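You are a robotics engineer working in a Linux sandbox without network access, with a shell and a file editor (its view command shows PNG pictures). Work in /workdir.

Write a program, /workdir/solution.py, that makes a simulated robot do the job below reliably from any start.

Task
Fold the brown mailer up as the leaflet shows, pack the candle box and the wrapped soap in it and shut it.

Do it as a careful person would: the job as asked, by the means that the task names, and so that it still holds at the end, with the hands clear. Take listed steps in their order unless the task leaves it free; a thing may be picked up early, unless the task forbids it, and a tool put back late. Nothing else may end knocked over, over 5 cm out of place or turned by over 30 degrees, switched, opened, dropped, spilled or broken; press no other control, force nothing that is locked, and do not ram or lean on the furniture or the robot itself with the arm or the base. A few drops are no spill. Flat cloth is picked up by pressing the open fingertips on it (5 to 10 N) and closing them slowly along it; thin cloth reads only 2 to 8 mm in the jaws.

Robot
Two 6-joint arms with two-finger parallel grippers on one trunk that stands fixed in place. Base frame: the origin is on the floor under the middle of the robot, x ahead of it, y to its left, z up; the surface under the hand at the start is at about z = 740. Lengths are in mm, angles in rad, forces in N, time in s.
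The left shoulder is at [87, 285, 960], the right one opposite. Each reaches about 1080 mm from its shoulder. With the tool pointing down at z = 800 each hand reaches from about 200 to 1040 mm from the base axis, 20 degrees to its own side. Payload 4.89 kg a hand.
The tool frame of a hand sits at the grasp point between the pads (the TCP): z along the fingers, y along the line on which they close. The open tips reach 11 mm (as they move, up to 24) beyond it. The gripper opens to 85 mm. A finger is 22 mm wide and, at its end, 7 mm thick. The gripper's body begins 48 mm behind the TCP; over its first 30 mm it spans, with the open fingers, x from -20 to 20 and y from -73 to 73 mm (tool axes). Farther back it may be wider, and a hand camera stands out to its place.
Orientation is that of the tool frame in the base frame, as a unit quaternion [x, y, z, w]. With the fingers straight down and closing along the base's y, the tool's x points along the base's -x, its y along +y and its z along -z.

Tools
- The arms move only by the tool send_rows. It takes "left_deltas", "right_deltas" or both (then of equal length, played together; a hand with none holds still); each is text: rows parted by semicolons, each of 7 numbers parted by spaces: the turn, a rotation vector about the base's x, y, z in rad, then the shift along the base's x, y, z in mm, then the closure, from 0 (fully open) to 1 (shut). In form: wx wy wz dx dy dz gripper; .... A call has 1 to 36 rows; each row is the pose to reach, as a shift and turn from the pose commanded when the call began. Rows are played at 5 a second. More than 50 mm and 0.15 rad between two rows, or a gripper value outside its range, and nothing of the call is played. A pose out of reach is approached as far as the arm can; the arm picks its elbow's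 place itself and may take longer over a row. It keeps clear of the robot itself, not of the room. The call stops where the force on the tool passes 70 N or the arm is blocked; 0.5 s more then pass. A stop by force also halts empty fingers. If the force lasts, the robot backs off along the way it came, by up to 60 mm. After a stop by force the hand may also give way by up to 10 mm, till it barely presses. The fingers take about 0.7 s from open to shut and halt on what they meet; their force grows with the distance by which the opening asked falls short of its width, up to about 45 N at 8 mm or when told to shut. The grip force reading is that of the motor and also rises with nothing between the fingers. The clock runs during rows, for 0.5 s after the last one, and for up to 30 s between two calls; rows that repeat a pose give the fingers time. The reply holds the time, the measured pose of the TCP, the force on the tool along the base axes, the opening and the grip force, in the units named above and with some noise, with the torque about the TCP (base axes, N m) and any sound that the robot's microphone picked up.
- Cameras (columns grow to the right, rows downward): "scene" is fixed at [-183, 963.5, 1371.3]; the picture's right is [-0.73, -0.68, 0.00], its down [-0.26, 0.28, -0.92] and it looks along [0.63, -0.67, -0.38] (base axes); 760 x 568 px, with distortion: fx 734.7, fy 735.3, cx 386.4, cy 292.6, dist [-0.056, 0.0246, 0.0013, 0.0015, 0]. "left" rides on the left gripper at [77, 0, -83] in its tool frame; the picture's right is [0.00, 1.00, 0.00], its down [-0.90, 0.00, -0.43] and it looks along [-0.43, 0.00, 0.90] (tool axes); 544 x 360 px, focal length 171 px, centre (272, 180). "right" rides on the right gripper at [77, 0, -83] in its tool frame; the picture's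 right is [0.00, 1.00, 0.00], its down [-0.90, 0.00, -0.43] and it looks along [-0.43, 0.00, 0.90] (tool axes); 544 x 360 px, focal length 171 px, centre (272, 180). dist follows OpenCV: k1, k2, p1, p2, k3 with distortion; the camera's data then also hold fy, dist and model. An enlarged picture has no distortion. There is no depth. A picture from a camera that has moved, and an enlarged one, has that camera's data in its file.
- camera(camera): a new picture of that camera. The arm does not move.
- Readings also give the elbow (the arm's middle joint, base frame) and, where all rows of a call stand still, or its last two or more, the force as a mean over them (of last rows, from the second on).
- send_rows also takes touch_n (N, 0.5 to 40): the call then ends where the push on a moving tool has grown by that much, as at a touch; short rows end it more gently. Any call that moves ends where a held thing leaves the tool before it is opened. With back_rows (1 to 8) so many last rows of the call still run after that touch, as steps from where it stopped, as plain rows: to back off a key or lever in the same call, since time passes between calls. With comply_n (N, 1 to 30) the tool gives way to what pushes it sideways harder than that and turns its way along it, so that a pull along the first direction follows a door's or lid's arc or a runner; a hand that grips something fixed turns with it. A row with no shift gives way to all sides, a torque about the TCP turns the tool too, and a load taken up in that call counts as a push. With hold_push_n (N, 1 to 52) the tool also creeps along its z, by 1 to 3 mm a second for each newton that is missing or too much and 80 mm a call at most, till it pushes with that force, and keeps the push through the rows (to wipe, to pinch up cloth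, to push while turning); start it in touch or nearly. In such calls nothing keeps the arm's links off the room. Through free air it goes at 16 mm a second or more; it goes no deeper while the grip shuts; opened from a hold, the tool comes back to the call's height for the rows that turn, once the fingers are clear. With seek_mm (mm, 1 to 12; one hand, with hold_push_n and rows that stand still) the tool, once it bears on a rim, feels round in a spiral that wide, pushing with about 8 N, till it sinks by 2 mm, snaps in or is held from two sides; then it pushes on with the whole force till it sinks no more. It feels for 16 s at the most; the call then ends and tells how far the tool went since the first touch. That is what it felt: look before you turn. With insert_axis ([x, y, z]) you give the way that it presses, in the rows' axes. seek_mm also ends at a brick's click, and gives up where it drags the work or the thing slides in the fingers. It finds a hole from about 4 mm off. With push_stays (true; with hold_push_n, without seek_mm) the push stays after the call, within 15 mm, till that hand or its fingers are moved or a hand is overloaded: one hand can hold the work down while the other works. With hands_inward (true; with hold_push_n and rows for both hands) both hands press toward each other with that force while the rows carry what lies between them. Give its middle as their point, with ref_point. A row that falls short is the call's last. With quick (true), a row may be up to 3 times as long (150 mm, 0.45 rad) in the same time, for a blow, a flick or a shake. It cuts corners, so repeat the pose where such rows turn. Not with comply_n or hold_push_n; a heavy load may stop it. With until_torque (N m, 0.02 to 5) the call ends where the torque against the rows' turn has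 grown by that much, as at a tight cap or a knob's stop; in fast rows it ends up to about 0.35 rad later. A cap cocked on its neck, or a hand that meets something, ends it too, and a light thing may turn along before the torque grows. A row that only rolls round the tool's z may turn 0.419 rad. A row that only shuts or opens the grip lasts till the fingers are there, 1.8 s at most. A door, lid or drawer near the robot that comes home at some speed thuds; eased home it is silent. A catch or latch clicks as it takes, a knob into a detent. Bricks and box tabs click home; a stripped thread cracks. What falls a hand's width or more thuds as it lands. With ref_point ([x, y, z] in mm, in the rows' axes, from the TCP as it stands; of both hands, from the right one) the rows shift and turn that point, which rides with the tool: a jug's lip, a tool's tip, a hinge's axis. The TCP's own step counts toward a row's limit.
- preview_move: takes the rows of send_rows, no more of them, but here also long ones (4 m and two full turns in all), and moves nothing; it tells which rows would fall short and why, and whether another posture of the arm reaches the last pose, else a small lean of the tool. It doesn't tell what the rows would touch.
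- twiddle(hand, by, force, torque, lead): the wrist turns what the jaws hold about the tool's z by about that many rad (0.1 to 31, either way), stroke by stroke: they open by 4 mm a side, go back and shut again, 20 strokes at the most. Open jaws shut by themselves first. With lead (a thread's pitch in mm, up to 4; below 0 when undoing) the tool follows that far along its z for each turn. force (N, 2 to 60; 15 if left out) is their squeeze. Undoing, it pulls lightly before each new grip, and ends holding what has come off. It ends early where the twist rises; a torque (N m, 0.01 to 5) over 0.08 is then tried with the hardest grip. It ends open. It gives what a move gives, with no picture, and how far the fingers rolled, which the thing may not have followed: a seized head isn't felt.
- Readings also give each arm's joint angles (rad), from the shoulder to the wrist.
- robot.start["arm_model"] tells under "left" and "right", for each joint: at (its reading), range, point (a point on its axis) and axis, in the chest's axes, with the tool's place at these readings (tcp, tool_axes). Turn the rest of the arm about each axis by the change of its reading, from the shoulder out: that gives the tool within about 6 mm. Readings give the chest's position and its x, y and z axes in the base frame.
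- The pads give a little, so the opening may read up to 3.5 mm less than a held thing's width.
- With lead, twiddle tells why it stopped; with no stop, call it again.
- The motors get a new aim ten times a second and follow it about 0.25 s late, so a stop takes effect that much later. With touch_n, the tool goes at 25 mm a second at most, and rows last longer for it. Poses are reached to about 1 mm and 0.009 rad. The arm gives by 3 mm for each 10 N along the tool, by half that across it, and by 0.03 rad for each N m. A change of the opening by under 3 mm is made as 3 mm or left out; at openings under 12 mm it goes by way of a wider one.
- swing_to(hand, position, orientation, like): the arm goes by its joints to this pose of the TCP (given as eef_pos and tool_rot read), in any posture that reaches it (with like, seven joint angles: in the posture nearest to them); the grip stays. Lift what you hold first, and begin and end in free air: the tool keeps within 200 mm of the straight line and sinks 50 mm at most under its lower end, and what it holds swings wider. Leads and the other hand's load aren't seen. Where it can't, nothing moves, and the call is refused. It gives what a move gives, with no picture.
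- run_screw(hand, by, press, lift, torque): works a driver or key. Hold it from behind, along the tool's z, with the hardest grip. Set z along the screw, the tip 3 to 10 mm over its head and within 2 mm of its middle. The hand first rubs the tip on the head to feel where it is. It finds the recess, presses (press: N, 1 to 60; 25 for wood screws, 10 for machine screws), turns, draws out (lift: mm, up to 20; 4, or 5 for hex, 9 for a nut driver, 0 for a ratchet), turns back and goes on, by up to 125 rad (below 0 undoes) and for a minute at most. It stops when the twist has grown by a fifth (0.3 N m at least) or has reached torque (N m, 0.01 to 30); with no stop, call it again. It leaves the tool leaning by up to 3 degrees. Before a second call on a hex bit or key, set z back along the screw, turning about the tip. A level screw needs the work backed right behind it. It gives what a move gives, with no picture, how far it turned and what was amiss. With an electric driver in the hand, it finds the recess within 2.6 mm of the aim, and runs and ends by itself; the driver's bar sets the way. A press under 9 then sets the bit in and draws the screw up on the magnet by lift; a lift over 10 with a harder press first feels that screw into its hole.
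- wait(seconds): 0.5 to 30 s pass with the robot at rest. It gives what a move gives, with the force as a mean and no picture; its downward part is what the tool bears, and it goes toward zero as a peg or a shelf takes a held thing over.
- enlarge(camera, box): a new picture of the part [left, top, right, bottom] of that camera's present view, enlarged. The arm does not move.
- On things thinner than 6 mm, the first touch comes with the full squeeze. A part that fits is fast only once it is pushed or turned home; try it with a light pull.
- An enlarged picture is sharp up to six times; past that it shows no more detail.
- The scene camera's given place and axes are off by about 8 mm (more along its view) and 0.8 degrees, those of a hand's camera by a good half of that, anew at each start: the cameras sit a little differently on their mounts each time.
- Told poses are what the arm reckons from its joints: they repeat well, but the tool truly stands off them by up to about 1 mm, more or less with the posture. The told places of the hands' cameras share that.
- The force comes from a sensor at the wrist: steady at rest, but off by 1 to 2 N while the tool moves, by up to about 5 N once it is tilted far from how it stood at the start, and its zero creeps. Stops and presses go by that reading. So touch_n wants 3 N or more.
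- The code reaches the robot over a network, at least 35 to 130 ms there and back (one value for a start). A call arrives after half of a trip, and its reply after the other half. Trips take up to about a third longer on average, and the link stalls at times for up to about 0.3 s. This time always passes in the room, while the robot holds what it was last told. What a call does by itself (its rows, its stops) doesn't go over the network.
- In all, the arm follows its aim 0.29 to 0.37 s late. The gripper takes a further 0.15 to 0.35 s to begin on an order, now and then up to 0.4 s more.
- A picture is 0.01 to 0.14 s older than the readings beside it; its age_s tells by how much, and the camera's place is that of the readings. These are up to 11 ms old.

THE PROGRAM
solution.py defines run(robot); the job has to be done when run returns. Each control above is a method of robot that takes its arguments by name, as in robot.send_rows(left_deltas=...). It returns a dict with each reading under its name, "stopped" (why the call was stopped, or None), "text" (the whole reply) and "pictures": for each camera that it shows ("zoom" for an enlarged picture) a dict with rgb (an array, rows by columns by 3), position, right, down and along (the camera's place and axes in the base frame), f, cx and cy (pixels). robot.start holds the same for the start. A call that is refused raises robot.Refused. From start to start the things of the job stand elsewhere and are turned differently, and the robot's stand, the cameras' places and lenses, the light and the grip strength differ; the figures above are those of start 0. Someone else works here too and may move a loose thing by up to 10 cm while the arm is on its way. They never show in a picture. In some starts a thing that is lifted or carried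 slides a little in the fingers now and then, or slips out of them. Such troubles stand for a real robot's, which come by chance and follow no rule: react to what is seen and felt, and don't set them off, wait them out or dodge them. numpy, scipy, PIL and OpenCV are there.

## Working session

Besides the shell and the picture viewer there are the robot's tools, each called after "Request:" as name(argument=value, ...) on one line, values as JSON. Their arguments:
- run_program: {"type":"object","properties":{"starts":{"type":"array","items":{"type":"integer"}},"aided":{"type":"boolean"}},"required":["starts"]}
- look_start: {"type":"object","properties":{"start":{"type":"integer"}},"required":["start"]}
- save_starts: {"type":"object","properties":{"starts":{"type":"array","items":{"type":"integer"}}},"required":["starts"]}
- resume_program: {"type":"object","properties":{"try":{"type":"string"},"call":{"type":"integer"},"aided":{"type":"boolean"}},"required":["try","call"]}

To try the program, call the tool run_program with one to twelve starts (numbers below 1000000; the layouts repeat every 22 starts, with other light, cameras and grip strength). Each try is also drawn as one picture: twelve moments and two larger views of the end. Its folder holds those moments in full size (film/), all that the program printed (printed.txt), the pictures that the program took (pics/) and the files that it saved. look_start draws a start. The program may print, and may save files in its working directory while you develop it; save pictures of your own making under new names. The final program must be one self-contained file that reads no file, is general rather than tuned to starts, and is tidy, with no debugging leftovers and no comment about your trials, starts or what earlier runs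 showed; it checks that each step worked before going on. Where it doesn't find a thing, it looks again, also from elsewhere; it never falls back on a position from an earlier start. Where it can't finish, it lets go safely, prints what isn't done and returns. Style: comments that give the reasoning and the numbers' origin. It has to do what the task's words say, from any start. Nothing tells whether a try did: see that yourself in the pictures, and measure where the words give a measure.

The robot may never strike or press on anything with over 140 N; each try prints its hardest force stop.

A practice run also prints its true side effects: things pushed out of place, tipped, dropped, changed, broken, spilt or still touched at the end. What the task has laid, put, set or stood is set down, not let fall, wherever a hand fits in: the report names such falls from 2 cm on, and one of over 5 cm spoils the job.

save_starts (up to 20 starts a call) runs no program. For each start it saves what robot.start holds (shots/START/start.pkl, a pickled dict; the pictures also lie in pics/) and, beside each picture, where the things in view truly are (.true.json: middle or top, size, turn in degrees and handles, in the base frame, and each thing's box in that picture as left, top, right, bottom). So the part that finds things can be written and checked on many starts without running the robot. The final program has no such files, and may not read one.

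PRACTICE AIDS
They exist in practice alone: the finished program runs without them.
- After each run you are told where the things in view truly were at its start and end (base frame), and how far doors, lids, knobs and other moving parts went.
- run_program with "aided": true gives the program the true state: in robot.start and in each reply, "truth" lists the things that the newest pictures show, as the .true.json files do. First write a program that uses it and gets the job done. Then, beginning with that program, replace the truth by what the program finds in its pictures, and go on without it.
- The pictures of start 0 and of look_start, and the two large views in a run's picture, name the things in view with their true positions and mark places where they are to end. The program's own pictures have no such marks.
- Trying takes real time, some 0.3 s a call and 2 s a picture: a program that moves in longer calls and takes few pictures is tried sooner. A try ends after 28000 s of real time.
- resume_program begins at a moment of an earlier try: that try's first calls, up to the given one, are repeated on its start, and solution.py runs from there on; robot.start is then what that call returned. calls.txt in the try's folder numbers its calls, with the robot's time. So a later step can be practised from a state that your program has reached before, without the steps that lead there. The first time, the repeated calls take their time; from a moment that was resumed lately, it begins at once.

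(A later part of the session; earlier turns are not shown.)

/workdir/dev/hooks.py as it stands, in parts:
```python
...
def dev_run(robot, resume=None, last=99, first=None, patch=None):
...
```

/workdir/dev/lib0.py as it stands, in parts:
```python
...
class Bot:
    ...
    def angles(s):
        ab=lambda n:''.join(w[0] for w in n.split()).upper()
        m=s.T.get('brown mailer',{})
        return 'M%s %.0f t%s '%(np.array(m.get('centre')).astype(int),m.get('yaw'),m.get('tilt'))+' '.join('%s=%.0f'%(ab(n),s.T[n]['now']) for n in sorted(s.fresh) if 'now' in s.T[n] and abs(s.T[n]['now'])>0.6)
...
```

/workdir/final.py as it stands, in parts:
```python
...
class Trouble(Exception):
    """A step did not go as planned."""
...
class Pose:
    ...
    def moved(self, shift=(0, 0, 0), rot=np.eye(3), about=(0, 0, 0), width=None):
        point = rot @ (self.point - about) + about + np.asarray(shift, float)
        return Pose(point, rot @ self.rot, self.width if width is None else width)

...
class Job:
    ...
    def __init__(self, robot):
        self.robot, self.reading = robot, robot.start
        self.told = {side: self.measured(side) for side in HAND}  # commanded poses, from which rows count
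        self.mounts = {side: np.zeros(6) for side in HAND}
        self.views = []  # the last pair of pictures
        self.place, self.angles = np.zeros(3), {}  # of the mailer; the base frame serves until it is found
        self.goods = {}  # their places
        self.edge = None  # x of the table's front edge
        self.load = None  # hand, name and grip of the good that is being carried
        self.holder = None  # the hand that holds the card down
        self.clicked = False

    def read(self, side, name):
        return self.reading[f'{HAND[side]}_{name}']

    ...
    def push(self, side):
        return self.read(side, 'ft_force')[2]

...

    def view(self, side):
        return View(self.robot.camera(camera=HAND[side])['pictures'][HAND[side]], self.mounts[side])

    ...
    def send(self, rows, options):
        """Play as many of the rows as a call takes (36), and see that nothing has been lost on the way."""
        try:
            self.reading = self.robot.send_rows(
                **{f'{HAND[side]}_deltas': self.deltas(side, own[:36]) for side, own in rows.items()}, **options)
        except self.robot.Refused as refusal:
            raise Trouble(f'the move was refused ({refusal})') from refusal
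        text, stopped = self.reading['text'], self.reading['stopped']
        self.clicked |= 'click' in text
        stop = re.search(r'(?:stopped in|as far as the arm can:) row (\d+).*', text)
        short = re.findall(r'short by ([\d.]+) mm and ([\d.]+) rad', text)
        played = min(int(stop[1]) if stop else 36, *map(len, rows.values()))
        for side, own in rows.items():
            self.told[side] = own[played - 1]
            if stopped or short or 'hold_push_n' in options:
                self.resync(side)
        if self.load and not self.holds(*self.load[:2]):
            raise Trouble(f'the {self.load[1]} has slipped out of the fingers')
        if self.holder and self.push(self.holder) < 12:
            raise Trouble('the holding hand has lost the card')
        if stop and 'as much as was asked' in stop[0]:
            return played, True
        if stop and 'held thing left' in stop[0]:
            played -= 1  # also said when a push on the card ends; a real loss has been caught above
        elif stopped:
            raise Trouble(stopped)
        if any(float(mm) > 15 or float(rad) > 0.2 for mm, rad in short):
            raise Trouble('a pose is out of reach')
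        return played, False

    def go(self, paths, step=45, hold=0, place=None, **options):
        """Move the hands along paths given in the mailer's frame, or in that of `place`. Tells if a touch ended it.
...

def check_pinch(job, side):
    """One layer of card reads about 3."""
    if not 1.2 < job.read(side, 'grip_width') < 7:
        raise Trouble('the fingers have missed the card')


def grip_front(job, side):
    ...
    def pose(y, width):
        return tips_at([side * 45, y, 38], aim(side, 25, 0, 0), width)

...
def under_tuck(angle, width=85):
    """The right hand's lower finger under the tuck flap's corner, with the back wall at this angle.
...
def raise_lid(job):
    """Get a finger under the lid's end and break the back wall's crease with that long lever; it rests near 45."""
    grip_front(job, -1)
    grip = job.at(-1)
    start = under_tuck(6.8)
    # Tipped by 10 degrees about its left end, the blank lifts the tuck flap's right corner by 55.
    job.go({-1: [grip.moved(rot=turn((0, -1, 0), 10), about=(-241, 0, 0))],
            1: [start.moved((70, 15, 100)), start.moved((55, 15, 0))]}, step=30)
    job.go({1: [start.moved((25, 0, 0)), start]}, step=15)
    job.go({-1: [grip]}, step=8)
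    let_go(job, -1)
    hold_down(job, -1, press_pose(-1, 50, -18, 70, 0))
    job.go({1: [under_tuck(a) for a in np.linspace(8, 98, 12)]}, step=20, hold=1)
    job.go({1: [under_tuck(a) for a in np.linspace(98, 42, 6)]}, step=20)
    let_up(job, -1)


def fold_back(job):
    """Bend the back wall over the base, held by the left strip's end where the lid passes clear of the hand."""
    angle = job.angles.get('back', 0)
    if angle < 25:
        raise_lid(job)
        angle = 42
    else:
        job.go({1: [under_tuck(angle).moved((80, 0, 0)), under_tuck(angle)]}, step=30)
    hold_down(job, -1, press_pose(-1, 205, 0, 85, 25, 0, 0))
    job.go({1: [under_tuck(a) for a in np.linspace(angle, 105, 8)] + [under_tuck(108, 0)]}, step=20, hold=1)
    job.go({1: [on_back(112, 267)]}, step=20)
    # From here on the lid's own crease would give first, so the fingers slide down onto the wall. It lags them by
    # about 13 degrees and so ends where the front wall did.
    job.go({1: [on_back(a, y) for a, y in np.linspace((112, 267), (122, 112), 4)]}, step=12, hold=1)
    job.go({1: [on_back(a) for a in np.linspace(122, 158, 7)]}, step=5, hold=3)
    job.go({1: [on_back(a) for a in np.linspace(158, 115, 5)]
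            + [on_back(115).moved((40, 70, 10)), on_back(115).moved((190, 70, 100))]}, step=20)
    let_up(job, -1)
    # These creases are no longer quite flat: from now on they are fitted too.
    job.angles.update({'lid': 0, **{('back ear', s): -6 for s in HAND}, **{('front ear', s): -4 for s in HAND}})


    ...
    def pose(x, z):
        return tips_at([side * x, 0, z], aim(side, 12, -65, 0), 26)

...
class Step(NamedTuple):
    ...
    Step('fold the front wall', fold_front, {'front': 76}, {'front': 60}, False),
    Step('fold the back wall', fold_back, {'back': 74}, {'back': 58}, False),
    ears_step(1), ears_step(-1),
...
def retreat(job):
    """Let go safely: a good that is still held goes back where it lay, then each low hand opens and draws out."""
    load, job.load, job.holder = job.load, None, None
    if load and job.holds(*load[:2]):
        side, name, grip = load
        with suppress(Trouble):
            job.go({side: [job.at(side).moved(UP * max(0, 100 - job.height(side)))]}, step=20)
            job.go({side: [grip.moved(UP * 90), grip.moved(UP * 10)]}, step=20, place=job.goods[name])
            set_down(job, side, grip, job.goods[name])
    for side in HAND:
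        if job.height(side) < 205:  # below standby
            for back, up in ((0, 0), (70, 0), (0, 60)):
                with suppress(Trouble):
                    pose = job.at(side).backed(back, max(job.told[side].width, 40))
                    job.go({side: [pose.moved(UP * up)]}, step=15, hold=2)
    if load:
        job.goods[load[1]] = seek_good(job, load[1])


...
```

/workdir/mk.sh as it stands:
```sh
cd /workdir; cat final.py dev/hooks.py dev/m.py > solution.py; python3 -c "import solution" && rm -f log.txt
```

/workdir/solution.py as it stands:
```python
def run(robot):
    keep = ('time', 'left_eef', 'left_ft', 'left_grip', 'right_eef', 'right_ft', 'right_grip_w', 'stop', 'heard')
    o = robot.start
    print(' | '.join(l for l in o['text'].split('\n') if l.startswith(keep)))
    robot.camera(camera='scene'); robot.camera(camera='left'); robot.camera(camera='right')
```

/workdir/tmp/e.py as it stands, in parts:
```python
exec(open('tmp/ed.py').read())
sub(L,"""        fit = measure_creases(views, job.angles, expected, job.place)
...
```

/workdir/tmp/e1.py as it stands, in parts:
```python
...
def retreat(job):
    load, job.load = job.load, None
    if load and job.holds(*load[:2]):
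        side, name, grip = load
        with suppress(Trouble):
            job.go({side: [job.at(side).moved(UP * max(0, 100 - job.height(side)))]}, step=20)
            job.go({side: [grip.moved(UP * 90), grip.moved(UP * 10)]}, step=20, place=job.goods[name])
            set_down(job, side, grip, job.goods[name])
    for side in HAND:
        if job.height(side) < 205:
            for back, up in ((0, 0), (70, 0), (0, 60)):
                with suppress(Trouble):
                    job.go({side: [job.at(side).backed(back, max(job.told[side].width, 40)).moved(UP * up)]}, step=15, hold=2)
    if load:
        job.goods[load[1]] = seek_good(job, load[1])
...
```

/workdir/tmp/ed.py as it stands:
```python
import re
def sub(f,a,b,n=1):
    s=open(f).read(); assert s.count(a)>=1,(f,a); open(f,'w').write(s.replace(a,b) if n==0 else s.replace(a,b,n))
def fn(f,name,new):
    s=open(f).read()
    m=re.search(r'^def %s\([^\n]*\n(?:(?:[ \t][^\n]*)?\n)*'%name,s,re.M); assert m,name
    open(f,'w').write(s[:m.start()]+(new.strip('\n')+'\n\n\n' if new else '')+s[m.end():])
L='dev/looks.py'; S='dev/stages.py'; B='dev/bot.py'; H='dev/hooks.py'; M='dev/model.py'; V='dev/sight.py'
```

```bash
cd /workdir; python3 - <<'EOF'
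exec(open('tmp/ed.py').read())
F='final.py'
sub(F,"""        self.holder = None  # the hand that holds the card down
""","""        self.holder = None  # the hand that holds the card down
        self.pincher = None  # the hand that is shut on the card
""")
sub(F,"""    def view(self, side):
""","""    def pinches(self, side):
        \"\"\"One layer of card reads about 3.\"\"\"
        return 1.2 < self.read(side, 'grip_width') < 7

    def view(self, side):
""")
sub(F,"""        if self.holder and self.push(self.holder) < 12:
""","""        if self.pincher and not self.pinches(self.pincher):
            raise Trouble('the card has slipped out of the fingers')
        if self.holder and self.push(self.holder) < 12:
""")
sub(F,"""            self.holder = None
        while""","""            self.holder = None
        if any(pose.width for pose in paths.get(self.pincher, ())):
            self.pincher = None
        while""")
fn(F,'check_pinch','''
def check_pinch(job, side):
    if not job.pinches(side):
        raise Trouble('the fingers have missed the card')
    job.pincher = side
''')
sub(F,"load, job.load, job.holder = job.load, None, None","load = job.load\n    job.load = job.holder = job.pincher = None")
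sub(F,"""    job.go({1: [under_tuck(a) for a in np.linspace(98, 42, 6)]}, step=20)
""","""    job.go({1: [under_tuck(a) for a in np.linspace(98, 42, 6)] + [under_tuck(42).moved((80, 0, 0))]}, step=20)
""")
sub(F,"""    angle = job.angles.get('back', 0)
    if angle < 25:
        raise_lid(job)
        angle = 42
    else:
        job.go({1: [under_tuck(angle).moved((80, 0, 0)), under_tuck(angle)]}, step=30)
""","""    angle = job.angles['back']
    job.go({1: [under_tuck(angle).moved((80, 0, 0)), under_tuck(angle)]}, step=30)
""")
sub(F,"it rests near 45.","it rests near 41.")
sub(F,"""    Step('fold the back wall',""","""    Step('raise the lid', raise_lid, {'back': 41}, {'back': 25}, False),
    Step('fold the back wall',""")
EOF
cat > dev/m.py <<'EOF'


def run(robot):
    dev_run(robot, last=8)
EOF
sh mk.sh
```

```text
(no output)
```

Request:
run_program(starts=[2218], aided=true)

```text
start 2218: the program ran to its end; ended at 583 s after 222 calls; force stops 0; side effects: none; picture: runs/079_start2218/film.png
truly, at the start (base frame, mm): brown mailer middle [754.0, -55.0, 741.0], turned 27.0 degrees; candle box middle [704.0, 380.0, 749.0], turned 57.0 degrees; brown mailer inside top [752.0, -51.0, 743.0], turned 27.0 degrees; wrapped soap middle [782.0, -321.0, 750.0], turned 27.0 degrees; brown mailer tuck flap middle [631.0, 188.0, 741.0], turned to -0.0 degrees (shut 90.0, open 0.0); brown mailer lid middle [671.0, 110.0, 741.0], turned to -0.0 degrees (shut 90.0, open 0.0); brown mailer left lid wing middle [563.0, 56.0, 741.0], turned to 0.0 degrees (shut 90.0, open 0.0); brown mailer right lid wing middle [777.0, 165.0, 741.0], turned to 0.0 degrees (shut 90.0, open 0.0); brown mailer back wall middle [712.0, 28.0, 741.0], turned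 to -0.0 degrees (shut 90.0, open 0.0); brown mailer left front ear middle [678.0, -196.0, 741.0], turned to -0.0 degrees (shut 90.0, open 0.0); brown mailer left back ear middle [595.0, -33.0, 741.0], turned to 0.0 degrees (shut 90.0, open 0.0); brown mailer right back ear middle [831.0, 87.0, 741.0], turned to 0.0 degrees (shut 90.0, open 0.0); brown mailer front wall middle [796.0, -137.0, 741.0], turned to 0.0 degrees (shut 90.0, open 0.0); brown mailer left wall top middle [598.0, -134.0, 741.0], turned to 0.0 degrees (shut 90.0, open 0.0); brown mailer left inner wall middle [568.0, -150.0, 741.0], turned to 0.0 degrees (shut 90.0, open 0.0); brown mailer left outer wall middle [629.0, -118.0, 741.0], turned to 0.0 degrees (shut 90.0, open 0.0)
truly, at the end (base frame, mm): brown mailer middle [681.0, 0.0, 741.0], turned -91.0 degrees; candle box middle [660.0, 546.0, 749.0], turned 57.0 degrees; brown mailer inside top [685.0, 0.0, 743.0], turned -91.0 degrees; wrapped soap middle [690.0, -398.0, 750.0], turned 28.0 degrees; brown mailer right lid wing middle [742.0, -122.0, 865.0], turned to 0.5 degrees (shut 90.0, open 0.0); brown mailer left lid wing middle [747.0, 119.0, 865.0], turned to -0.3 degrees (shut 90.0, open 0.0); brown mailer right wall top middle [679.0, -105.0, 804.0], turned to 93.6 degrees (shut 90.0, open 0.0); brown mailer left wall top middle [683.0, 105.0, 804.0], turned to 93.7 degrees (shut 90.0, open 0.0); brown mailer right outer wall middle [679.0, -108.0, 773.0], turned to 89.6 degrees (shut 90.0, open 0.0); brown mailer left outer wall middle [684.0, 109.0, 773.0], turned to 89.6 degrees (shut 90.0, open 0.0); brown mailer right inner wall middle [679.0, -101.0, 773.0], turned to 85.7 degrees (shut 90.0, open 0.0); brown mailer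 left inner wall middle [683.0, 102.0, 773.0], turned to 85.6 degrees (shut 90.0, open 0.0); brown mailer tuck flap middle [746.0, -1.0, 952.0], turned to 1.2 degrees (shut 90.0, open 0.0); brown mailer lid middle [744.0, -1.0, 864.0], turned to -0.4 degrees (shut 90.0, open 0.0); brown mailer front wall middle [620.0, 1.0, 773.0], turned to 89.9 degrees (shut 90.0, open 0.0); brown mailer back wall middle [743.0, -1.0, 773.0], turned to 89.3 degrees (shut 90.0, open 0.0)
truly, parts that move: brown mailer tuck flap turns from 90 (shut) to 0 (open) degrees: -0 at the start, -0 to 1.4 on the way, 1.2 at the end; brown mailer lid turns from 90 (shut) to 0 (open) degrees: -0 at the start, -0.7 to 9.8 on the way, -0.4 at the end; brown mailer left lid wing turns from 90 (shut) to 0 (open) degrees: 0 at the start, -0.3 to 1.3 on the way, -0.3 at the end; brown mailer right lid wing turns from 90 (shut) to 0 (open) degrees: 0 at the start, 0 to 0.6 on the way, 0.5 at the end; brown mailer back wall turns from 90 (shut) to 0 (open) degrees: -0 at the start, -0 to 144.1 on the way, 89.3 at the end; brown mailer left front ear turns from 90 (shut) to 0 (open) degrees: -0 at the start, -12.4 to 160.3 on the way, 89.5 at the end; brown mailer left back ear turns from 90 (shut) to 0 (open) degrees: 0 at the start, -14.5 to 160.5 on the way, 89.5 at the end; brown mailer right back ear turns from 90 (shut) to 0 (open) degrees: 0 at the start, -14.5 to 160.2 on the way, 89.5 at the end
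```

```bash
cd /workdir; d=$(ls -d runs/* | sort | tail -1); echo $d; sed -n '/STEP 3/,/STEP 5/p;/STEP 7/,/STEP 8/p' $d/log.txt | cut -c1-175
```

```text
runs/079_start2218
STEP 3 raise the lid from call 86 t=165
  grip_front:5 #87 l[-44 -66 38] F[1 -0 0] w60 g0 (1) d[-1 -1 1] 
  grip_front:6 #88 l[-45 -62 38] F[1 0 0] w3 g52 (1) d[-1 -1 -0] F=90
  grip_front:8 #89 l[-45 -62 38] F[2 -0 6] w3 g53 (1) d[-2 -1 -0] 
  raise_lid:6 #90 l[-54 -62 70] F[2 0 0] w3 g53 | r[96 282 40] F[1 0 2] w83 g0 d[-5 -0 -0] F=87 Lo=2
  raise_lid:8 #91 r[41 267 39] F[2 -0 2] w83 g0 (0) d[-5 -0 -0] 
  raise_lid:9 #92 l[-45 -61 38] F[-1 -0 4] w3 g53 (2) d[-2 0 1] F=92 B=2
  let_go:2 #93 l[-46 -61 38] F[1 -0 0] w40 g0 (2) d[-2 0 1] F=75
  let_go:3 #94 l[-84 -61 119] F[1 0 -0] w40 g0 (1) d[-4 0 1] 
  hold_down:1 #95 l[-49 -18 7] F[0 -1 -0] w71 g0 (1) d[-5 2 2] 
  bear_down:2 #96 l[-49 -17 2] F[-1 -7 32] w72 g14 (1) d[-5 2 2] L=2 B=4
  raise_lid:12 #97 r[31 45 240] F[1 2 2] w83 g0 (31) d[-5 3 2] B=92 L=10
  raise_lid:13 #98 r[111 231 153] F[1 0 2] w83 g0 (31) d[-5 3 2] B=40
      >> stopped in row 3 (left hand): the held thing left the tool; the commanded pose is now the measured one
  let_up:2 #100 l[-49 -18 21] F[1 -0 -1] w70 g0 (2) d[-5 2 2] 
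  let_up:3 #101 l[-49 -18 122] F[1 0 -1] w70 g0 (2) d[-5 2 2] 
  look:7 #102 r[289 -30 209] F[-0 0 0] w83 g0 | l[-290 -30 209] F[1 -0 -0] w83 g0 d[-5 2 2] 
  LOOK look 636.8 -2.8 -85.9 err 1.8 -0.8 0.1 B=40/39 F=74/75
STEP 4 fold the back wall from call 104 t=206
  fold_back:3 #105 r[30 236 145] F[1 1 2] w83 g0 (0) d[-1 -2 -0] 
  hold_down:1 #106 l[-204 -0 10] F[1 -0 1] w83 g0 (2) d[-1 -2 -0] 
  bear_down:2 #107 l[-204 1 7] F[3 -2 32] w86 g16 (2) d[-1 -2 -0] 
  fold_back:5 #108 r[58 11 201] F[1 0 2] w0 g44 (32) d[-1 -2 -0] L=7 B=102
  fold_back:6 #109 r[60 -4 197] F[1 1 2] w0 g44 (32) d[-1 -2 -0] B=106
  fold_back:9 #110 r[30 44 51] F[1 2 5] w0 g44 (31) d[-1 -2 -0] B=117
  fold_back:10 #111 r[30 22 36] F[-1 10 17] w0 g43 (32) d[-1 -3 -0] B=144 Lbe=-14 Rbe=-14
  fold_back:11 #112 r[219 119 152] F[1 1 1] w0 g44 (32) d[-1 -3 -0] Lbe=-4 Rbe=-4 B=76
  let_up:2 #113 l[-205 -0 13] F[1 0 -0] w83 g0 (1) d[-1 -3 -0] 
  let_up:3 #114 l[-204 0 126] F[1 1 -1] w83 g0 (2) d[-1 -3 -0] 
  look:7 #115 r[289 -30 210] F[0 0 0] w85 g0 | l[-290 -30 209] F[1 0 -0] w83 g0 d[-1 -3 -0] 
  LOOK look 634.9 -2.8 -86.2 err 0.9 -0.8 -0.2 B=76/76 F=75/75 L=1/1 Rbe=-4/-4 Lbe=-3/-4 Rfe=-2/-3 Lfe=-4/-3
STEP 5 fold the right ears from call 117 t=246
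STEP 7 roll and latch the right wall from call 155 t=345
  grip_front:5 #156 l[-45 -66 38] F[2 -0 0] w59 g0 (0) d[0 -1 1] 
  grip_front:6 #157 l[-45 -62 40] F[1 -0 2] w3 g53 (1) d[-3 0 1] F=90
  grip_front:8 #158 l[-45 -62 40] F[1 -1 7] w3 g53 (0) d[-3 0 1] 
  push_ears_i:5 #159 r[165 -0 29] F[0 0 0] w26 g0 (7) d[-3 0 1] 
  push_ears_i:6 #160 r[150 -0 110] F[0 0 -0] w26 g0 (7) d[-3 0 1] 
  crease_side:8 #161 l[-48 -61 50] F[1 0 0] w3 g52 | r[226 -8 30] F[0 0 2] w85 g0 d[-3 0 1] F=87 Lo=4
  crease_side:10 #162 r[196 -8 31] F[1 0 2] w85 g0 (0) d[-3 0 1] 
  crease_side:11 #163 l[-45 -61 39] F[-2 -1 9] w3 g54 (2) d[-3 0 1] F=90 Ro=4
  crease_side:12 #164 r[152 -8 115] F[1 1 0] w85 g0 (7) d[-3 0 1] Ri=8 Rt=9 Ro=40 Rfe=86
  crease_side:13 #165 r[50 -7 83] F[2 1 7] w76 g3 (7) d[-3 1 1] Ri=11 Rt=47 Ro=90 Rfe=90 Rbe=98
  crease_side:14 #166 r[160 -8 104] F[0 1 1] w75 g0 (7) d[-3 0 1] Rt=21 Ro=46 Rfe=86 Rbe=86
  press_ears:2 #167 l[-46 -61 41] F[1 0 0] w40 g0 (1) d[-3 0 1] F=76 Rfe=83
  press_ears:3 #168 l[-111 -0 70] F[0 0 -1] w81 g0 (1) d[-3 0 1] 
  press_ears:4 #169 l[-112 1 50] F[1 -0 7] w22 g0 (2) d[-3 1 1] Rfe=86
  raise_side:3 #170 r[94 -8 64] F[3 0 3] w56 g0 (5) d[-3 1 -0] Rt=60 Ri=11 Ro=90 Rfe=90 Rbe=90
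  roll_side:10 #171 l[-112 0 54] F[0 0 1] w21 g0 (3) d[-4 0 1] 
  roll_side:11 #172 r[100 -8 19] F[-1 -0 1] w33 g0 (2) d[3 0 1] Ri=58 Rt=97 Lbe=80 Lfe=81 F=86
  roll_side:12 #173 r[98 -8 20] F[1 -0 0] w28 g2 (1) d[2 1 1] 
  squeeze:2 #174 r[105 -8 22] F[-0 -1 5] w9 g46 (1) d[1 1 1] Ri=110 Rt=70
  let_up:2 #175 l[-112 -0 74] F[0 0 -1] w21 g0 (5) d[1 1 1] 
  let_up:3 #176 l[-111 -0 113] F[0 -0 -1] w21 g0 (5) d[1 1 -0] B=85
  grip_front:5 #177 l[-46 -66 38] F[0 1 0] w60 g0 (6) d[1 1 -0] 
  grip_front:6 #178 l[-45 -61 38] F[1 2 -0] w3 g53 (6) d[1 0 -0] F=89
  grip_front:8 #179 l[-45 -61 38] F[1 1 4] w3 g53 (6) d[1 0 -0] 
  latch:9 #180 r[105 -8 20] F[0 0 1] w24 g0 (5) d[1 -1 -0] Ri=105 Rt=74 B=83
  latch:10 #181 r[105 37 20] F[1 -1 -0] w24 g0 (5) d[1 -1 -0] 
  squeeze:2 #182 r[105 37 19] F[3 -1 -0] w9 g58 (6) d[1 -1 -0] 
  latch:12 #183 r[105 37 20] F[1 -1 -1] w24 g0 (6) d[1 -1 -0] Ri=104 Rt=76
      >> heard: click, click
  latch:13 #184 r[113 36 18] F[-7 -2 8] w25 g5 (6) d[2 0 -0] Ri=99 Rt=82 B=88
  latch:16 #185 r[113 36 16] F[-3 -6 28] w24 g2 (5) d[2 0 -0] Ri=86 Rt=94
  latch:16 #186 r[113 36 15] F[-1 -5 44] w24 g2 (4) d[2 0 -0] 
  latch:19 #187 r[105 37 21] F[0 -1 -1] w24 g0 (6) d[1 0 -0] 
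  latch:20 #188 r[105 -13 84] F[1 -0 -1] w40 g0 (5) d[1 -1 -0] 
  let_go:2 #189 l[-46 -62 39] F[1 1 0] w40 g0 (-1) d[1 -1 -0] 
  let_go:3 #190 l[-82 -62 119] F[1 0 0] w40 g0 (-1) d[1 -1 -0] 
  look:7 #191 r[290 -30 210] F[-0 -0 1] w85 g0 | l[-289 -30 210] F[1 0 -0] w85 g0 d[1 -1 -0] 
  LOOK look 681.0 0.9 -91.0 err 1.0 -0.1 -0.0 Ro=92/90 Rt=100/94 Ri=85/86 Lbe=83/80 Lfe=90/80 Rbe=90/90 Rfe=90/90 B=88/88 F=90/90 L=-1/-1
STEP 8 roll and latch the left wall from call 193 t=497
```

```bash
cd /workdir && cp final.py solution.py && wc -l final.py && awk 'length>120' final.py | wc -l && diff old/final_076.py final.py
```

```text
1318 final.py
0
386a387
>         self.pincher = None  # the hand that is shut on the card
414a416,419
>     def pinches(self, side):
>         """One layer of card reads about 3."""
>         return 1.2 < self.read(side, 'grip_width') < 7
> 
456a462,463
>         if self.pincher and not self.pinches(self.pincher):
>             raise Trouble('the card has slipped out of the fingers')
478a486,487
>         if any(pose.width for pose in paths.get(self.pincher, ())):
>             self.pincher = None
613,614c622
<     """One layer of card reads about 3."""
<     if not 1.2 < job.read(side, 'grip_width') < 7:
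---
>     if not job.pinches(side):
615a624
>     job.pincher = side
897c906
<     """Get a finger under the lid's end and break the back wall's crease with that long lever; it rests near 45."""
---
>     """Get a finger under the lid's end and break the back wall's crease with that long lever; it rests near 41."""
909c918
<     job.go({1: [under_tuck(a) for a in np.linspace(98, 42, 6)]}, step=20)
---
>     job.go({1: [under_tuck(a) for a in np.linspace(98, 42, 6)] + [under_tuck(42).moved((80, 0, 0))]}, step=20)
915,920c924,925
<     angle = job.angles.get('back', 0)
<     if angle < 25:
<         raise_lid(job)
<         angle = 42
<     else:
<         job.go({1: [under_tuck(angle).moved((80, 0, 0)), under_tuck(angle)]}, step=30)
---
>     angle = job.angles['back']
>     job.go({1: [under_tuck(angle).moved((80, 0, 0)), under_tuck(angle)]}, step=30)
1251a1257
>     Step('raise the lid', raise_lid, {'back': 41}, {'back': 25}, False),
1264c1270,1271
<     load, job.load, job.holder = job.load, None, None
---
>     load = job.load
>     job.load = job.holder = job.pincher = None
```

```bash
cd /workdir && sed -n 1,420p final.py
```

```text
"""Fold the brown mailer as its leaflet shows, pack the candle box and the soap in it and shut it.

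The leaflet's order is kept: front and back wall, ears, double side walls, (packing,) wings and tuck flap, lid. One
hand holds the card while the other works a crease. After each step both hand cameras look at the mailer and a hinged
model is fitted to its outline: that tells where it now stands and whether the crease has taken.

Lengths are in mm, forces in N, angles in degrees. A place is (x, y, yaw) on the table, in the base frame. Most poses
are given in the mailer's frame: origin on the table under the middle of its base, x to the right, y toward the lid,
z up. The mailer is worked at a yaw of -90, with its front wall toward the robot. `side` is +1 for the right hand and
the mailer's right half, -1 for the left.

The card springs back: a crease that was bent to an angle a comes to rest near 0.55 * (a - 8). So a panel that has to
stand by itself is bent far past square.
"""
import re
from contextlib import suppress
from functools import partial
from typing import Callable, NamedTuple

import cv2
import numpy as np
from scipy.ndimage import map_coordinates
from scipy.optimize import least_squares
from scipy.spatial.transform import Rotation

TABLE = 740.0  # height of the table top, from the robot's data
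UP = np.array([0.0, 0.0, 1.0])
HAND = {1: 'right', -1: 'left'}
GOODS = {'candle box': (150, 48, 18), 'soap': (85, 52, 21)}  # measured length, width and height
TRIES = 3  # for each step


class Trouble(Exception):
    """A step did not go as planned."""


# ---- Geometry of the mailer ------------------------------------------------------------------------------------------

def unit(v):
    v = np.asarray(v, float)
    return v / np.linalg.norm(v)


def turn(axis, degrees):
    return cv2.Rodrigues(unit(axis) * np.radians(degrees))[0]


def wrapped(degrees, period=360):
    return (degrees + period / 2) % period - period / 2


def placed(points, place):
    """Points of a thing that stands at this place, in the base frame."""
    return points @ turn(UP, place[2]).T + [place[0], place[1], TABLE]


def mirrored(half):
    return half + [(-x, y) for x, y in half[::-1]]


def make_panels():
    """For each panel: its parent, a point of its crease, the crease's axis and its outline, measured on the blank.

    A side strip has three panels: the outer wall, the wall's narrow top, and the inner wall with the locking tabs.
    """
    panels = {
        'base': (None, (0, 0), (1, 0), mirrored([(108, -61.5), (108, 61.5)])),
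        'front': ('base', (0, -61.5), (-1, 0), mirrored([(105, -61.5), (105, -124)])),
        'back': ('base', (0, 61.5), (1, 0), mirrored([(105, 61.5), (105, 124.3)])),
        'lid': ('back', (0, 124.3), (1, 0), mirrored([(97, 124.3), (97, 244.1)])),
        'tuck': ('lid', (0, 244.1), (1, 0), mirrored([(92, 244.1), (92, 277), (87, 291), (73, 298)])),
    }
    ear = [(105, 63.5), (159, 63.5), (162, 66), (162, 106), (136, 119), (105, 121)]
    right = {
        'front ear': ('front', 105, [(x, -y) for x, y in ear]),
        'back ear': ('back', 105, ear),
        'outer': ('base', 108.2, [(108.2, -62.5), (171.4, -62.5), (171.4, 62.5), (108.2, 62.5)]),
        'top': ('outer', 171.4, [(171.4, -58.5), (178, -58.5), (178, 58.5), (171.4, 58.5)]),
        'inner': ('top', 178, [(178, -58.5), (238.5, -56), (238.5, 56), (178, 58.5)]),
        'wing': ('lid', 97.1, [(97.1, 126), (110, 129), (126, 140), (151, 175), (151, 215), (97.1, 236)]),
    }
    for side in (1, -1):
        for name, (parent, x, outline) in right.items():
            parent = (parent, side) if parent in right else parent
            panels[name, side] = (parent, (side * x, 0), (0, -side), [(side * a, b) for a, b in outline])
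    return panels


PANELS = make_panels()


def folded(panel, angles):
    """Rotation and shift that take a panel of the flat blank to its folded place. Creases not named are flat."""
    parent, (x, y), (ax, ay), _ = PANELS[panel]
    if parent is None:
        return np.eye(3), np.zeros(3)
    rot, shift = folded(parent, angles)
    own, pivot = turn((ax, ay, 0), angles.get(panel, 0)), np.array([x, y, 1.5])  # in the middle of the 3 mm card
    return rot @ own, shift + rot @ (pivot - own @ pivot)


def spot(panel, angles, x, y, z=1.5):
    """Where a point of the flat blank is once it is folded. z = 0 is the underside, which becomes the outside."""
    rot, shift = folded(panel, angles)
    return rot @ [x, y, z] + shift


def outward(panel, angles):
    return -folded(panel, angles)[0][:, 2]


def slab(outline, height):
    return np.array([(x, y, z) for z in (0, height) for x, y in outline], float)


def cuboid(length, width, height):
    return slab(mirrored([(length / 2, -width / 2), (length / 2, width / 2)]), height)


SLABS = {panel: slab(outline, 3) for panel, (*_, outline) in PANELS.items()}


def mailer_solids(angles):
    """Corners of each panel, with the creases at these angles."""
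    return [SLABS[panel] @ rot.T + shift for panel in PANELS for rot, shift in [folded(panel, angles)]]


# ---- Geometry of the hands -------------------------------------------------------------------------------------------

def shoulder(side):
    """Where the arm's upright first axis stands. With the tool pointing down, a hand reaches 925 from there."""
    return np.array([60.0, -side * 420])


def tip_reach(width):
    """How far the fingertips lie beyond the TCP: they swing on 57.5 mm links, from 11 when open to 24 when shut."""
    return np.sqrt(57.5 ** 2 - (width / 2 - 5.5) ** 2) - 33.0


def axes(z, x):
    z = unit(z)
    x = unit(np.asarray(x, float) - z * (z @ x))
    return np.column_stack([x, np.cross(z, x), z])


def aim(side, lean, toward, camera):
    """Axes of a hand that points down with its camera at one azimuth, and whose wrist then leans toward another.

    Azimuth 0 is the hand's own side, 90 the lid and -90 the robot. The fingers close across the camera's azimuth.
    """
    def way(azimuth):
        return np.array([side * np.cos(np.radians(azimuth)), np.sin(np.radians(azimuth)), 0.0])

    return turn(np.cross(UP, way(toward)), lean) @ axes(-UP, way(camera))


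class Pose:
    """A hand's TCP, axes and opening."""

    def __init__(self, point, rot, width):
        self.point, self.rot, self.width = np.array(point, float), rot, float(width)

    def moved(self, shift=(0, 0, 0), rot=np.eye(3), about=(0, 0, 0), width=None):
        point = rot @ (self.point - about) + about + np.asarray(shift, float)
        return Pose(point, rot @ self.rot, self.width if width is None else width)

    def backed(self, by, width=None):
        return self.moved(-by * self.rot[:, 2], width=width)

    def tip(self):
        return self.point + self.rot[:, 2] * tip_reach(self.width)


def tips_at(point, rot, width, finger=None):
    """Pose with the middle between the fingertips at point, or the inner edge of the tip that lies toward `finger`."""
    y = 0 if finger is None else np.sign(rot[:, 1] @ finger) * width / 2
    return Pose(np.asarray(point, float) - rot @ [0, y, tip_reach(width)], rot, width)


def rod_at(point, normal, rot):
    """Shut fingers whose nearest corner touches the face with this outward normal at point.

    A finger is 22 wide and 7 thick at its end; 7 farther up its back is 15 wide and 13.2 from the pad.
    """
    x, y, z = np.asarray(normal) @ rot
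    clear = max(11 * abs(x) + 7 * abs(y), 7.5 * abs(x) + 13.2 * abs(y) + 7 * z)
    return tips_at(point + clear * np.asarray(normal), rot, 0)


def finger_at(point, normal, rot, width, finger):
    """The same for one open finger, the one toward `finger`."""
    x, y, z = np.asarray(normal) @ rot
    y *= -np.sign(rot[:, 1] @ finger)
    clear = max(11 * abs(x) + max(0, 7 * y), 7.5 * abs(x) + 13.2 * y + 7 * z)
    return tips_at(point + clear * np.asarray(normal), rot, width, finger)


# ---- Pictures --------------------------------------------------------------------------------------------------------

class View:
    """A hand camera's picture, sorted by colour. `mount` corrects the camera's given place (mm) and turn (degrees)."""

    def __init__(self, picture, mount):
        self.mount = mount
        self.focal, self.centre = picture['f'], np.array([picture['cx'], picture['cy']]) - 0.5
        self.position = np.array(picture['position'], float)
        self.axes = np.column_stack([picture[k] for k in ('right', 'down', 'along')]).astype(float)
        # Colours are log ratios to green, counted from those of the green table: that cancels brightness and cast.
        rgb = cv2.GaussianBlur(picture['rgb'].astype(np.float32), (0, 0), 0.7) + 2
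        red, blue = np.log(rgb[..., 0] / rgb[..., 1]), np.log(rgb[..., 2] / rgb[..., 1])
        lit = rgb.max(axis=2) > 30
        green = lit & (red < -0.1) & (blue < -0.1)
        if green.sum() < 500:
            raise Trouble('the table is not in view')
        table_red = np.median(red[green])
        red, blue = red - table_red, blue - np.median(blue[green])
        # As (red, blue), card is (0.39, -0.12) and the soap's violet has both above 0.3. The candle box is
        # (0.36, -0.8); glare pales it to (0.33, -0.25), which card reaches only where it lies in deep shade.
        bright = rgb[..., 1] > 1.25 * np.median(rgb[green, 1])
        self.masks = {'table': lit & (red < 0.09) & (abs(blue) < 0.15),
                      'card': lit & (red > 0.27) & (-0.35 < blue) & (blue < 0.03),
                      'candle box': lit & (red > 0.2) & (blue < np.where(bright, -0.7, -1.3) * np.maximum(red, 0.32)),
                      'soap': lit & (red > 0.25) & (blue > 0.33)}
        self.borders = self.find_borders(rgb[..., 0] - np.exp(table_red + 0.17) * rgb[..., 1])

    def find_borders(self, redness):
        """Sub-pixel points at which each thing borders on the table. Borders on the fingers tell nothing of it."""
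        inside = (redness > 0).astype(np.uint8)
        points = np.argwhere(inside > cv2.erode(inside, cv2.getStructuringElement(cv2.MORPH_CROSS, (3, 3))))[::2]
        slope = np.stack(np.gradient(cv2.GaussianBlur(redness, (0, 0), 1)), axis=-1)[tuple(points.T)]
        inward = slope / (np.linalg.norm(slope, axis=1, keepdims=True) + 1e-6)

        def sample(image, t):
            return map_coordinates(image.astype(np.float32), (points + t * inward).T, order=1)

        # The area under the profile across a blurred edge tells where the sharp one lies.
        profile = np.array([sample(redness, t) for t in np.arange(-3, 2.6, 0.5)])
        share = np.clip((profile - profile[0]) / np.maximum(profile[-1] - profile[0], 1), 0, 1)
        exact = points + (2.75 - 0.5 * share.sum(axis=0))[:, None] * inward
        beside_table = sample(self.masks['table'], -3) * sample(self.masks['table'], -4.5) > 0.5
        near = {name: sample(cv2.dilate(self.masks[name].astype(np.uint8), np.ones((5, 5))), 1) > 0 for name in GOODS}
        near['card'] = (sample(self.masks['card'], 2.5) > 0.5) & ~np.any(list(near.values()), axis=0)
        return {name: exact[beside_table & chosen, ::-1] for name, chosen in near.items()}

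    def camera(self):
        return self.position + self.axes @ self.mount[:3], self.axes @ cv2.Rodrigues(np.radians(self.mount[3:]))[0]

    def pixels(self, points):
        position, rot = self.camera()
        seen = (points - position) @ rot
        return self.centre + self.focal * seen[..., :2] / np.maximum(seen[..., 2:], 10)

    def shows(self, image, points):
        """Value of an image at these points in the room; 0 where they are out of view."""
        column, row = np.moveaxis(np.rint(self.pixels(points)).astype(int), -1, 0)
        return np.pad(image, 1)[np.clip(row + 1, 0, image.shape[0] + 1), np.clip(column + 1, 0, image.shape[1] + 1)]

    def on_plane(self, pixels, z):
        position, rot = self.camera()
        rays = np.c_[(pixels - self.centre) / self.focal, np.ones(len(pixels))] @ rot.T
        return position + rays * ((z - position[2]) / np.minimum(rays[:, 2:], -0.05))

    def misfit(self, name, solids):
        """How far (px) each border point of a thing lies outside the outline of these convex solids."""
        gaps = np.full(len(self.borders[name]), np.inf)
        for corners in np.split(self.pixels(np.vstack(solids)), np.cumsum([len(s) for s in solids[:-1]], dtype=int)):
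            hull = corners[cv2.convexHull(corners.astype(np.float32), returnPoints=False)[:, 0]]
            along = np.roll(hull, -1, axis=0) - hull
            normals = along[:, ::-1] * [1, -1] / np.linalg.norm(along, axis=1, keepdims=True)
            gaps = np.minimum(gaps, (self.borders[name] @ normals.T - (hull * normals).sum(axis=1)).max(axis=1))
        return gaps


def misfits(views, name, solids, place):
    solids = [placed(s, place) for s in solids]
    return np.concatenate([view.misfit(name, solids) for view in views])


def refine(misfit, guess, spread):
    """Least squares on border points, of which some belong to other things: the tolerance narrows from 4 px to 1.

    `spread` says how far each value is likely to be from its guess; what the pictures don't show stays there.
    """
    def residuals(x, scale):
        gaps = misfit(x)
        return np.r_[gaps / np.hypot(1, gaps / scale), (x - guess) / spread]

    guess = values = np.array(guess, float)
    for scale in (4, 1):
        values = least_squares(residuals, values, args=(scale,), x_scale=spread, xtol=1e-5, ftol=1e-4, max_nfev=25).x
    return values


def find_good(views, name, floor=0):
    """Place of a good that lies this high above the table, from the view that shows it largest; or None."""
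    length, width, height = GOODS[name]
    solid = cuboid(length, width, height) + floor * UP
    most, best = 0, None
    for view in views:
        mask = cv2.morphologyEx(view.masks[name].astype(np.uint8), cv2.MORPH_CLOSE, np.ones((5, 5)))
        for contour in cv2.findContours(mask, cv2.RETR_EXTERNAL, cv2.CHAIN_APPROX_NONE)[0]:
            outline = view.on_plane(contour[:, 0], TABLE + floor + height / 2)[:, :2]
            (x, y), (a, b), yaw = cv2.minAreaRect(outline.astype(np.float32))
            # A blob counts if it is within the arms' range and of about the right size.
            if x < 1150 and abs(y) < 620 and 0.6 < max(a, b) / length < 1.6 and 0.5 < min(a, b) / width < 2:
                guess = (x, y, yaw if a > b else yaw + 90)
                place = refine(partial(misfits, [view], name, [solid]), guess, np.full(3, 15.0))
                # A good that is half hidden fits in wrong places too, so model and blob must cover each other.
                model, blob = (cv2.convexHull(points.astype(np.float32))
                               for points in (view.pixels(placed(solid, place)), contour))
                shared = cv2.intersectConvexConvex(model, blob)[0]
                if shared > max(most, 0.7 * cv2.contourArea(model), 0.7 * cv2.contourArea(blob)):
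                    most, best = shared, place
    return best


def find_edge(views):
    """The table's front edge, which runs square to x: where the green begins. Blur puts it about 6 too far."""
    xs = np.arange(300, 800, 2.0)
    cells = np.stack(np.meshgrid(xs, np.arange(-400, 401, 10), TABLE), axis=-1)[:, :, 0]
    green = np.mean([view.shows(view.masks['table'], cells) for view in views], axis=(0, 1))
    return xs[np.argmax(green > green.max() / 3)]


def search(views, solids, middle, span, step):
    """The few places on a grid at which the solids lie most on card and least on the table: the peaks over yaw."""
    mix = np.random.default_rng(0).dirichlet
    points = np.vstack([mix(np.full(len(s), 0.1), 16) @ s for s in solids])  # 16 a panel, most of them near its rim
    xs, ys, yaws = (np.arange(m - s, m + s + 1, d) for m, s, d in zip(middle, span, step))
    shifts = np.stack(np.meshgrid(xs, ys, 0), axis=-1).reshape(-1, 1, 3)
    images = [view.masks['card'] - 1.0 * view.masks['table'] for view in views]
    scores = np.array([sum(view.shows(image, placed(points, (0, 0, yaw)) + shifts).mean(axis=1)
                           for view, image in zip(views, images)) for yaw in yaws])
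    best = np.pad(scores.max(axis=1), 1, constant_values=-np.inf)
    peaks = np.flatnonzero((best[1:-1] >= best[:-2]) & (best[1:-1] > best[2:]) & (best[1:-1] > best.max() - 0.3))
    return [(*shifts[scores[k].argmax(), 0, :2], yaws[k]) for k in peaks]


def cost(views, place, angles):
    """How badly the mailer's model fits; points more than 3 px off count alike."""
    return np.minimum(misfits(views, 'card', mailer_solids(angles), place) ** 2, 9).sum()


def seen_well(views, place, angles):
    """Whether most of the card's border near the model lies on it, within the 5 px that a camera's mount may cause."""
    gaps = abs(misfits(views, 'card', mailer_solids(angles), place))
    return np.sum(gaps < 5) > max(120, 0.65 * np.sum(gaps < 25))


def fit_mailer(views, angles, place):
    """Place and crease angles that bring the model's outline onto the card's."""
    hinges = list(angles)
    x = refine(lambda x: misfits(views, 'card', mailer_solids(dict(zip(hinges, x[3:]))), x[:3]),
               [*place, *angles.values()], np.array([30, 30, 15] + [4] * len(hinges)))
    return x[:3], dict(zip(hinges, x[3:]))


def find_mailer(views, angles, middle, span, step):
    fits = [fit_mailer(views, angles, place) for place in search(views, mailer_solids(angles), middle, span, step)]
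    return min(fits, key=lambda fit: cost(views, *fit))


def measure_creases(views, angles, expected, place):
    """Find the mailer near its last place, and try each crease in question through its whole range."""
    place, angles = find_mailer(views, angles, place, (120, 120, 42), (12, 12, 6))  # things are moved by 100 at most
    for hinge, wanted in expected.items():
        angles[hinge] = min(range(-40, 121, 5),
                            key=lambda a: cost(views, place, {**angles, hinge: a}) + ((a - wanted) / 8) ** 2)
    return fit_mailer(views, angles, place)


# ---- The robot -------------------------------------------------------------------------------------------------------

class Job:
    """The robot's hands and cameras, and what is known about the things."""

    def __init__(self, robot):
        self.robot, self.reading = robot, robot.start
        self.told = {side: self.measured(side) for side in HAND}  # commanded poses, from which rows count
        self.mounts = {side: np.zeros(6) for side in HAND}
        self.views = []  # the last pair of pictures
        self.place, self.angles = np.zeros(3), {}  # of the mailer; the base frame serves until it is found
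        self.goods = {}  # their places
        self.edge = None  # x of the table's front edge
        self.load = None  # hand, name and grip of the good that is being carried
        self.holder = None  # the hand that holds the card down
        self.pincher = None  # the hand that is shut on the card
        self.clicked = False

    def read(self, side, name):
        return self.reading[f'{HAND[side]}_{name}']

    def measured(self, side):
        width = self.read(side, 'grip_width')
        rot = Rotation.from_quat(self.read(side, 'tool_rot')).as_matrix()
        return Pose(self.read(side, 'eef_pos'), rot, 0 if width < 12 else min(85, width))

    def resync(self, side):
        self.told[side] = self.measured(side).moved(width=self.told[side].width)

    def at(self, side, place=None):
        """The commanded pose in the mailer's frame, or in that of `place`."""
        x, y, yaw = self.place if place is None else place
        return self.told[side].moved((-x, -y, -TABLE)).moved(rot=turn(UP, -yaw))

    def height(self, side):
        return self.measured(side).tip()[2] - TABLE

    def push(self, side):
        return self.read(side, 'ft_force')[2]

    def holds(self, side, name):
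        """The pads give, so the opening may read 3.5 less than the good's width."""
        return abs(self.read(side, 'grip_width') - GOODS[name][1]) < 4 and self.read(side, 'gripper_force') > 5

    def pinches(self, side):
        """One layer of card reads about 3."""
        return 1.2 < self.read(side, 'grip_width') < 7

    def view(self, side):
```

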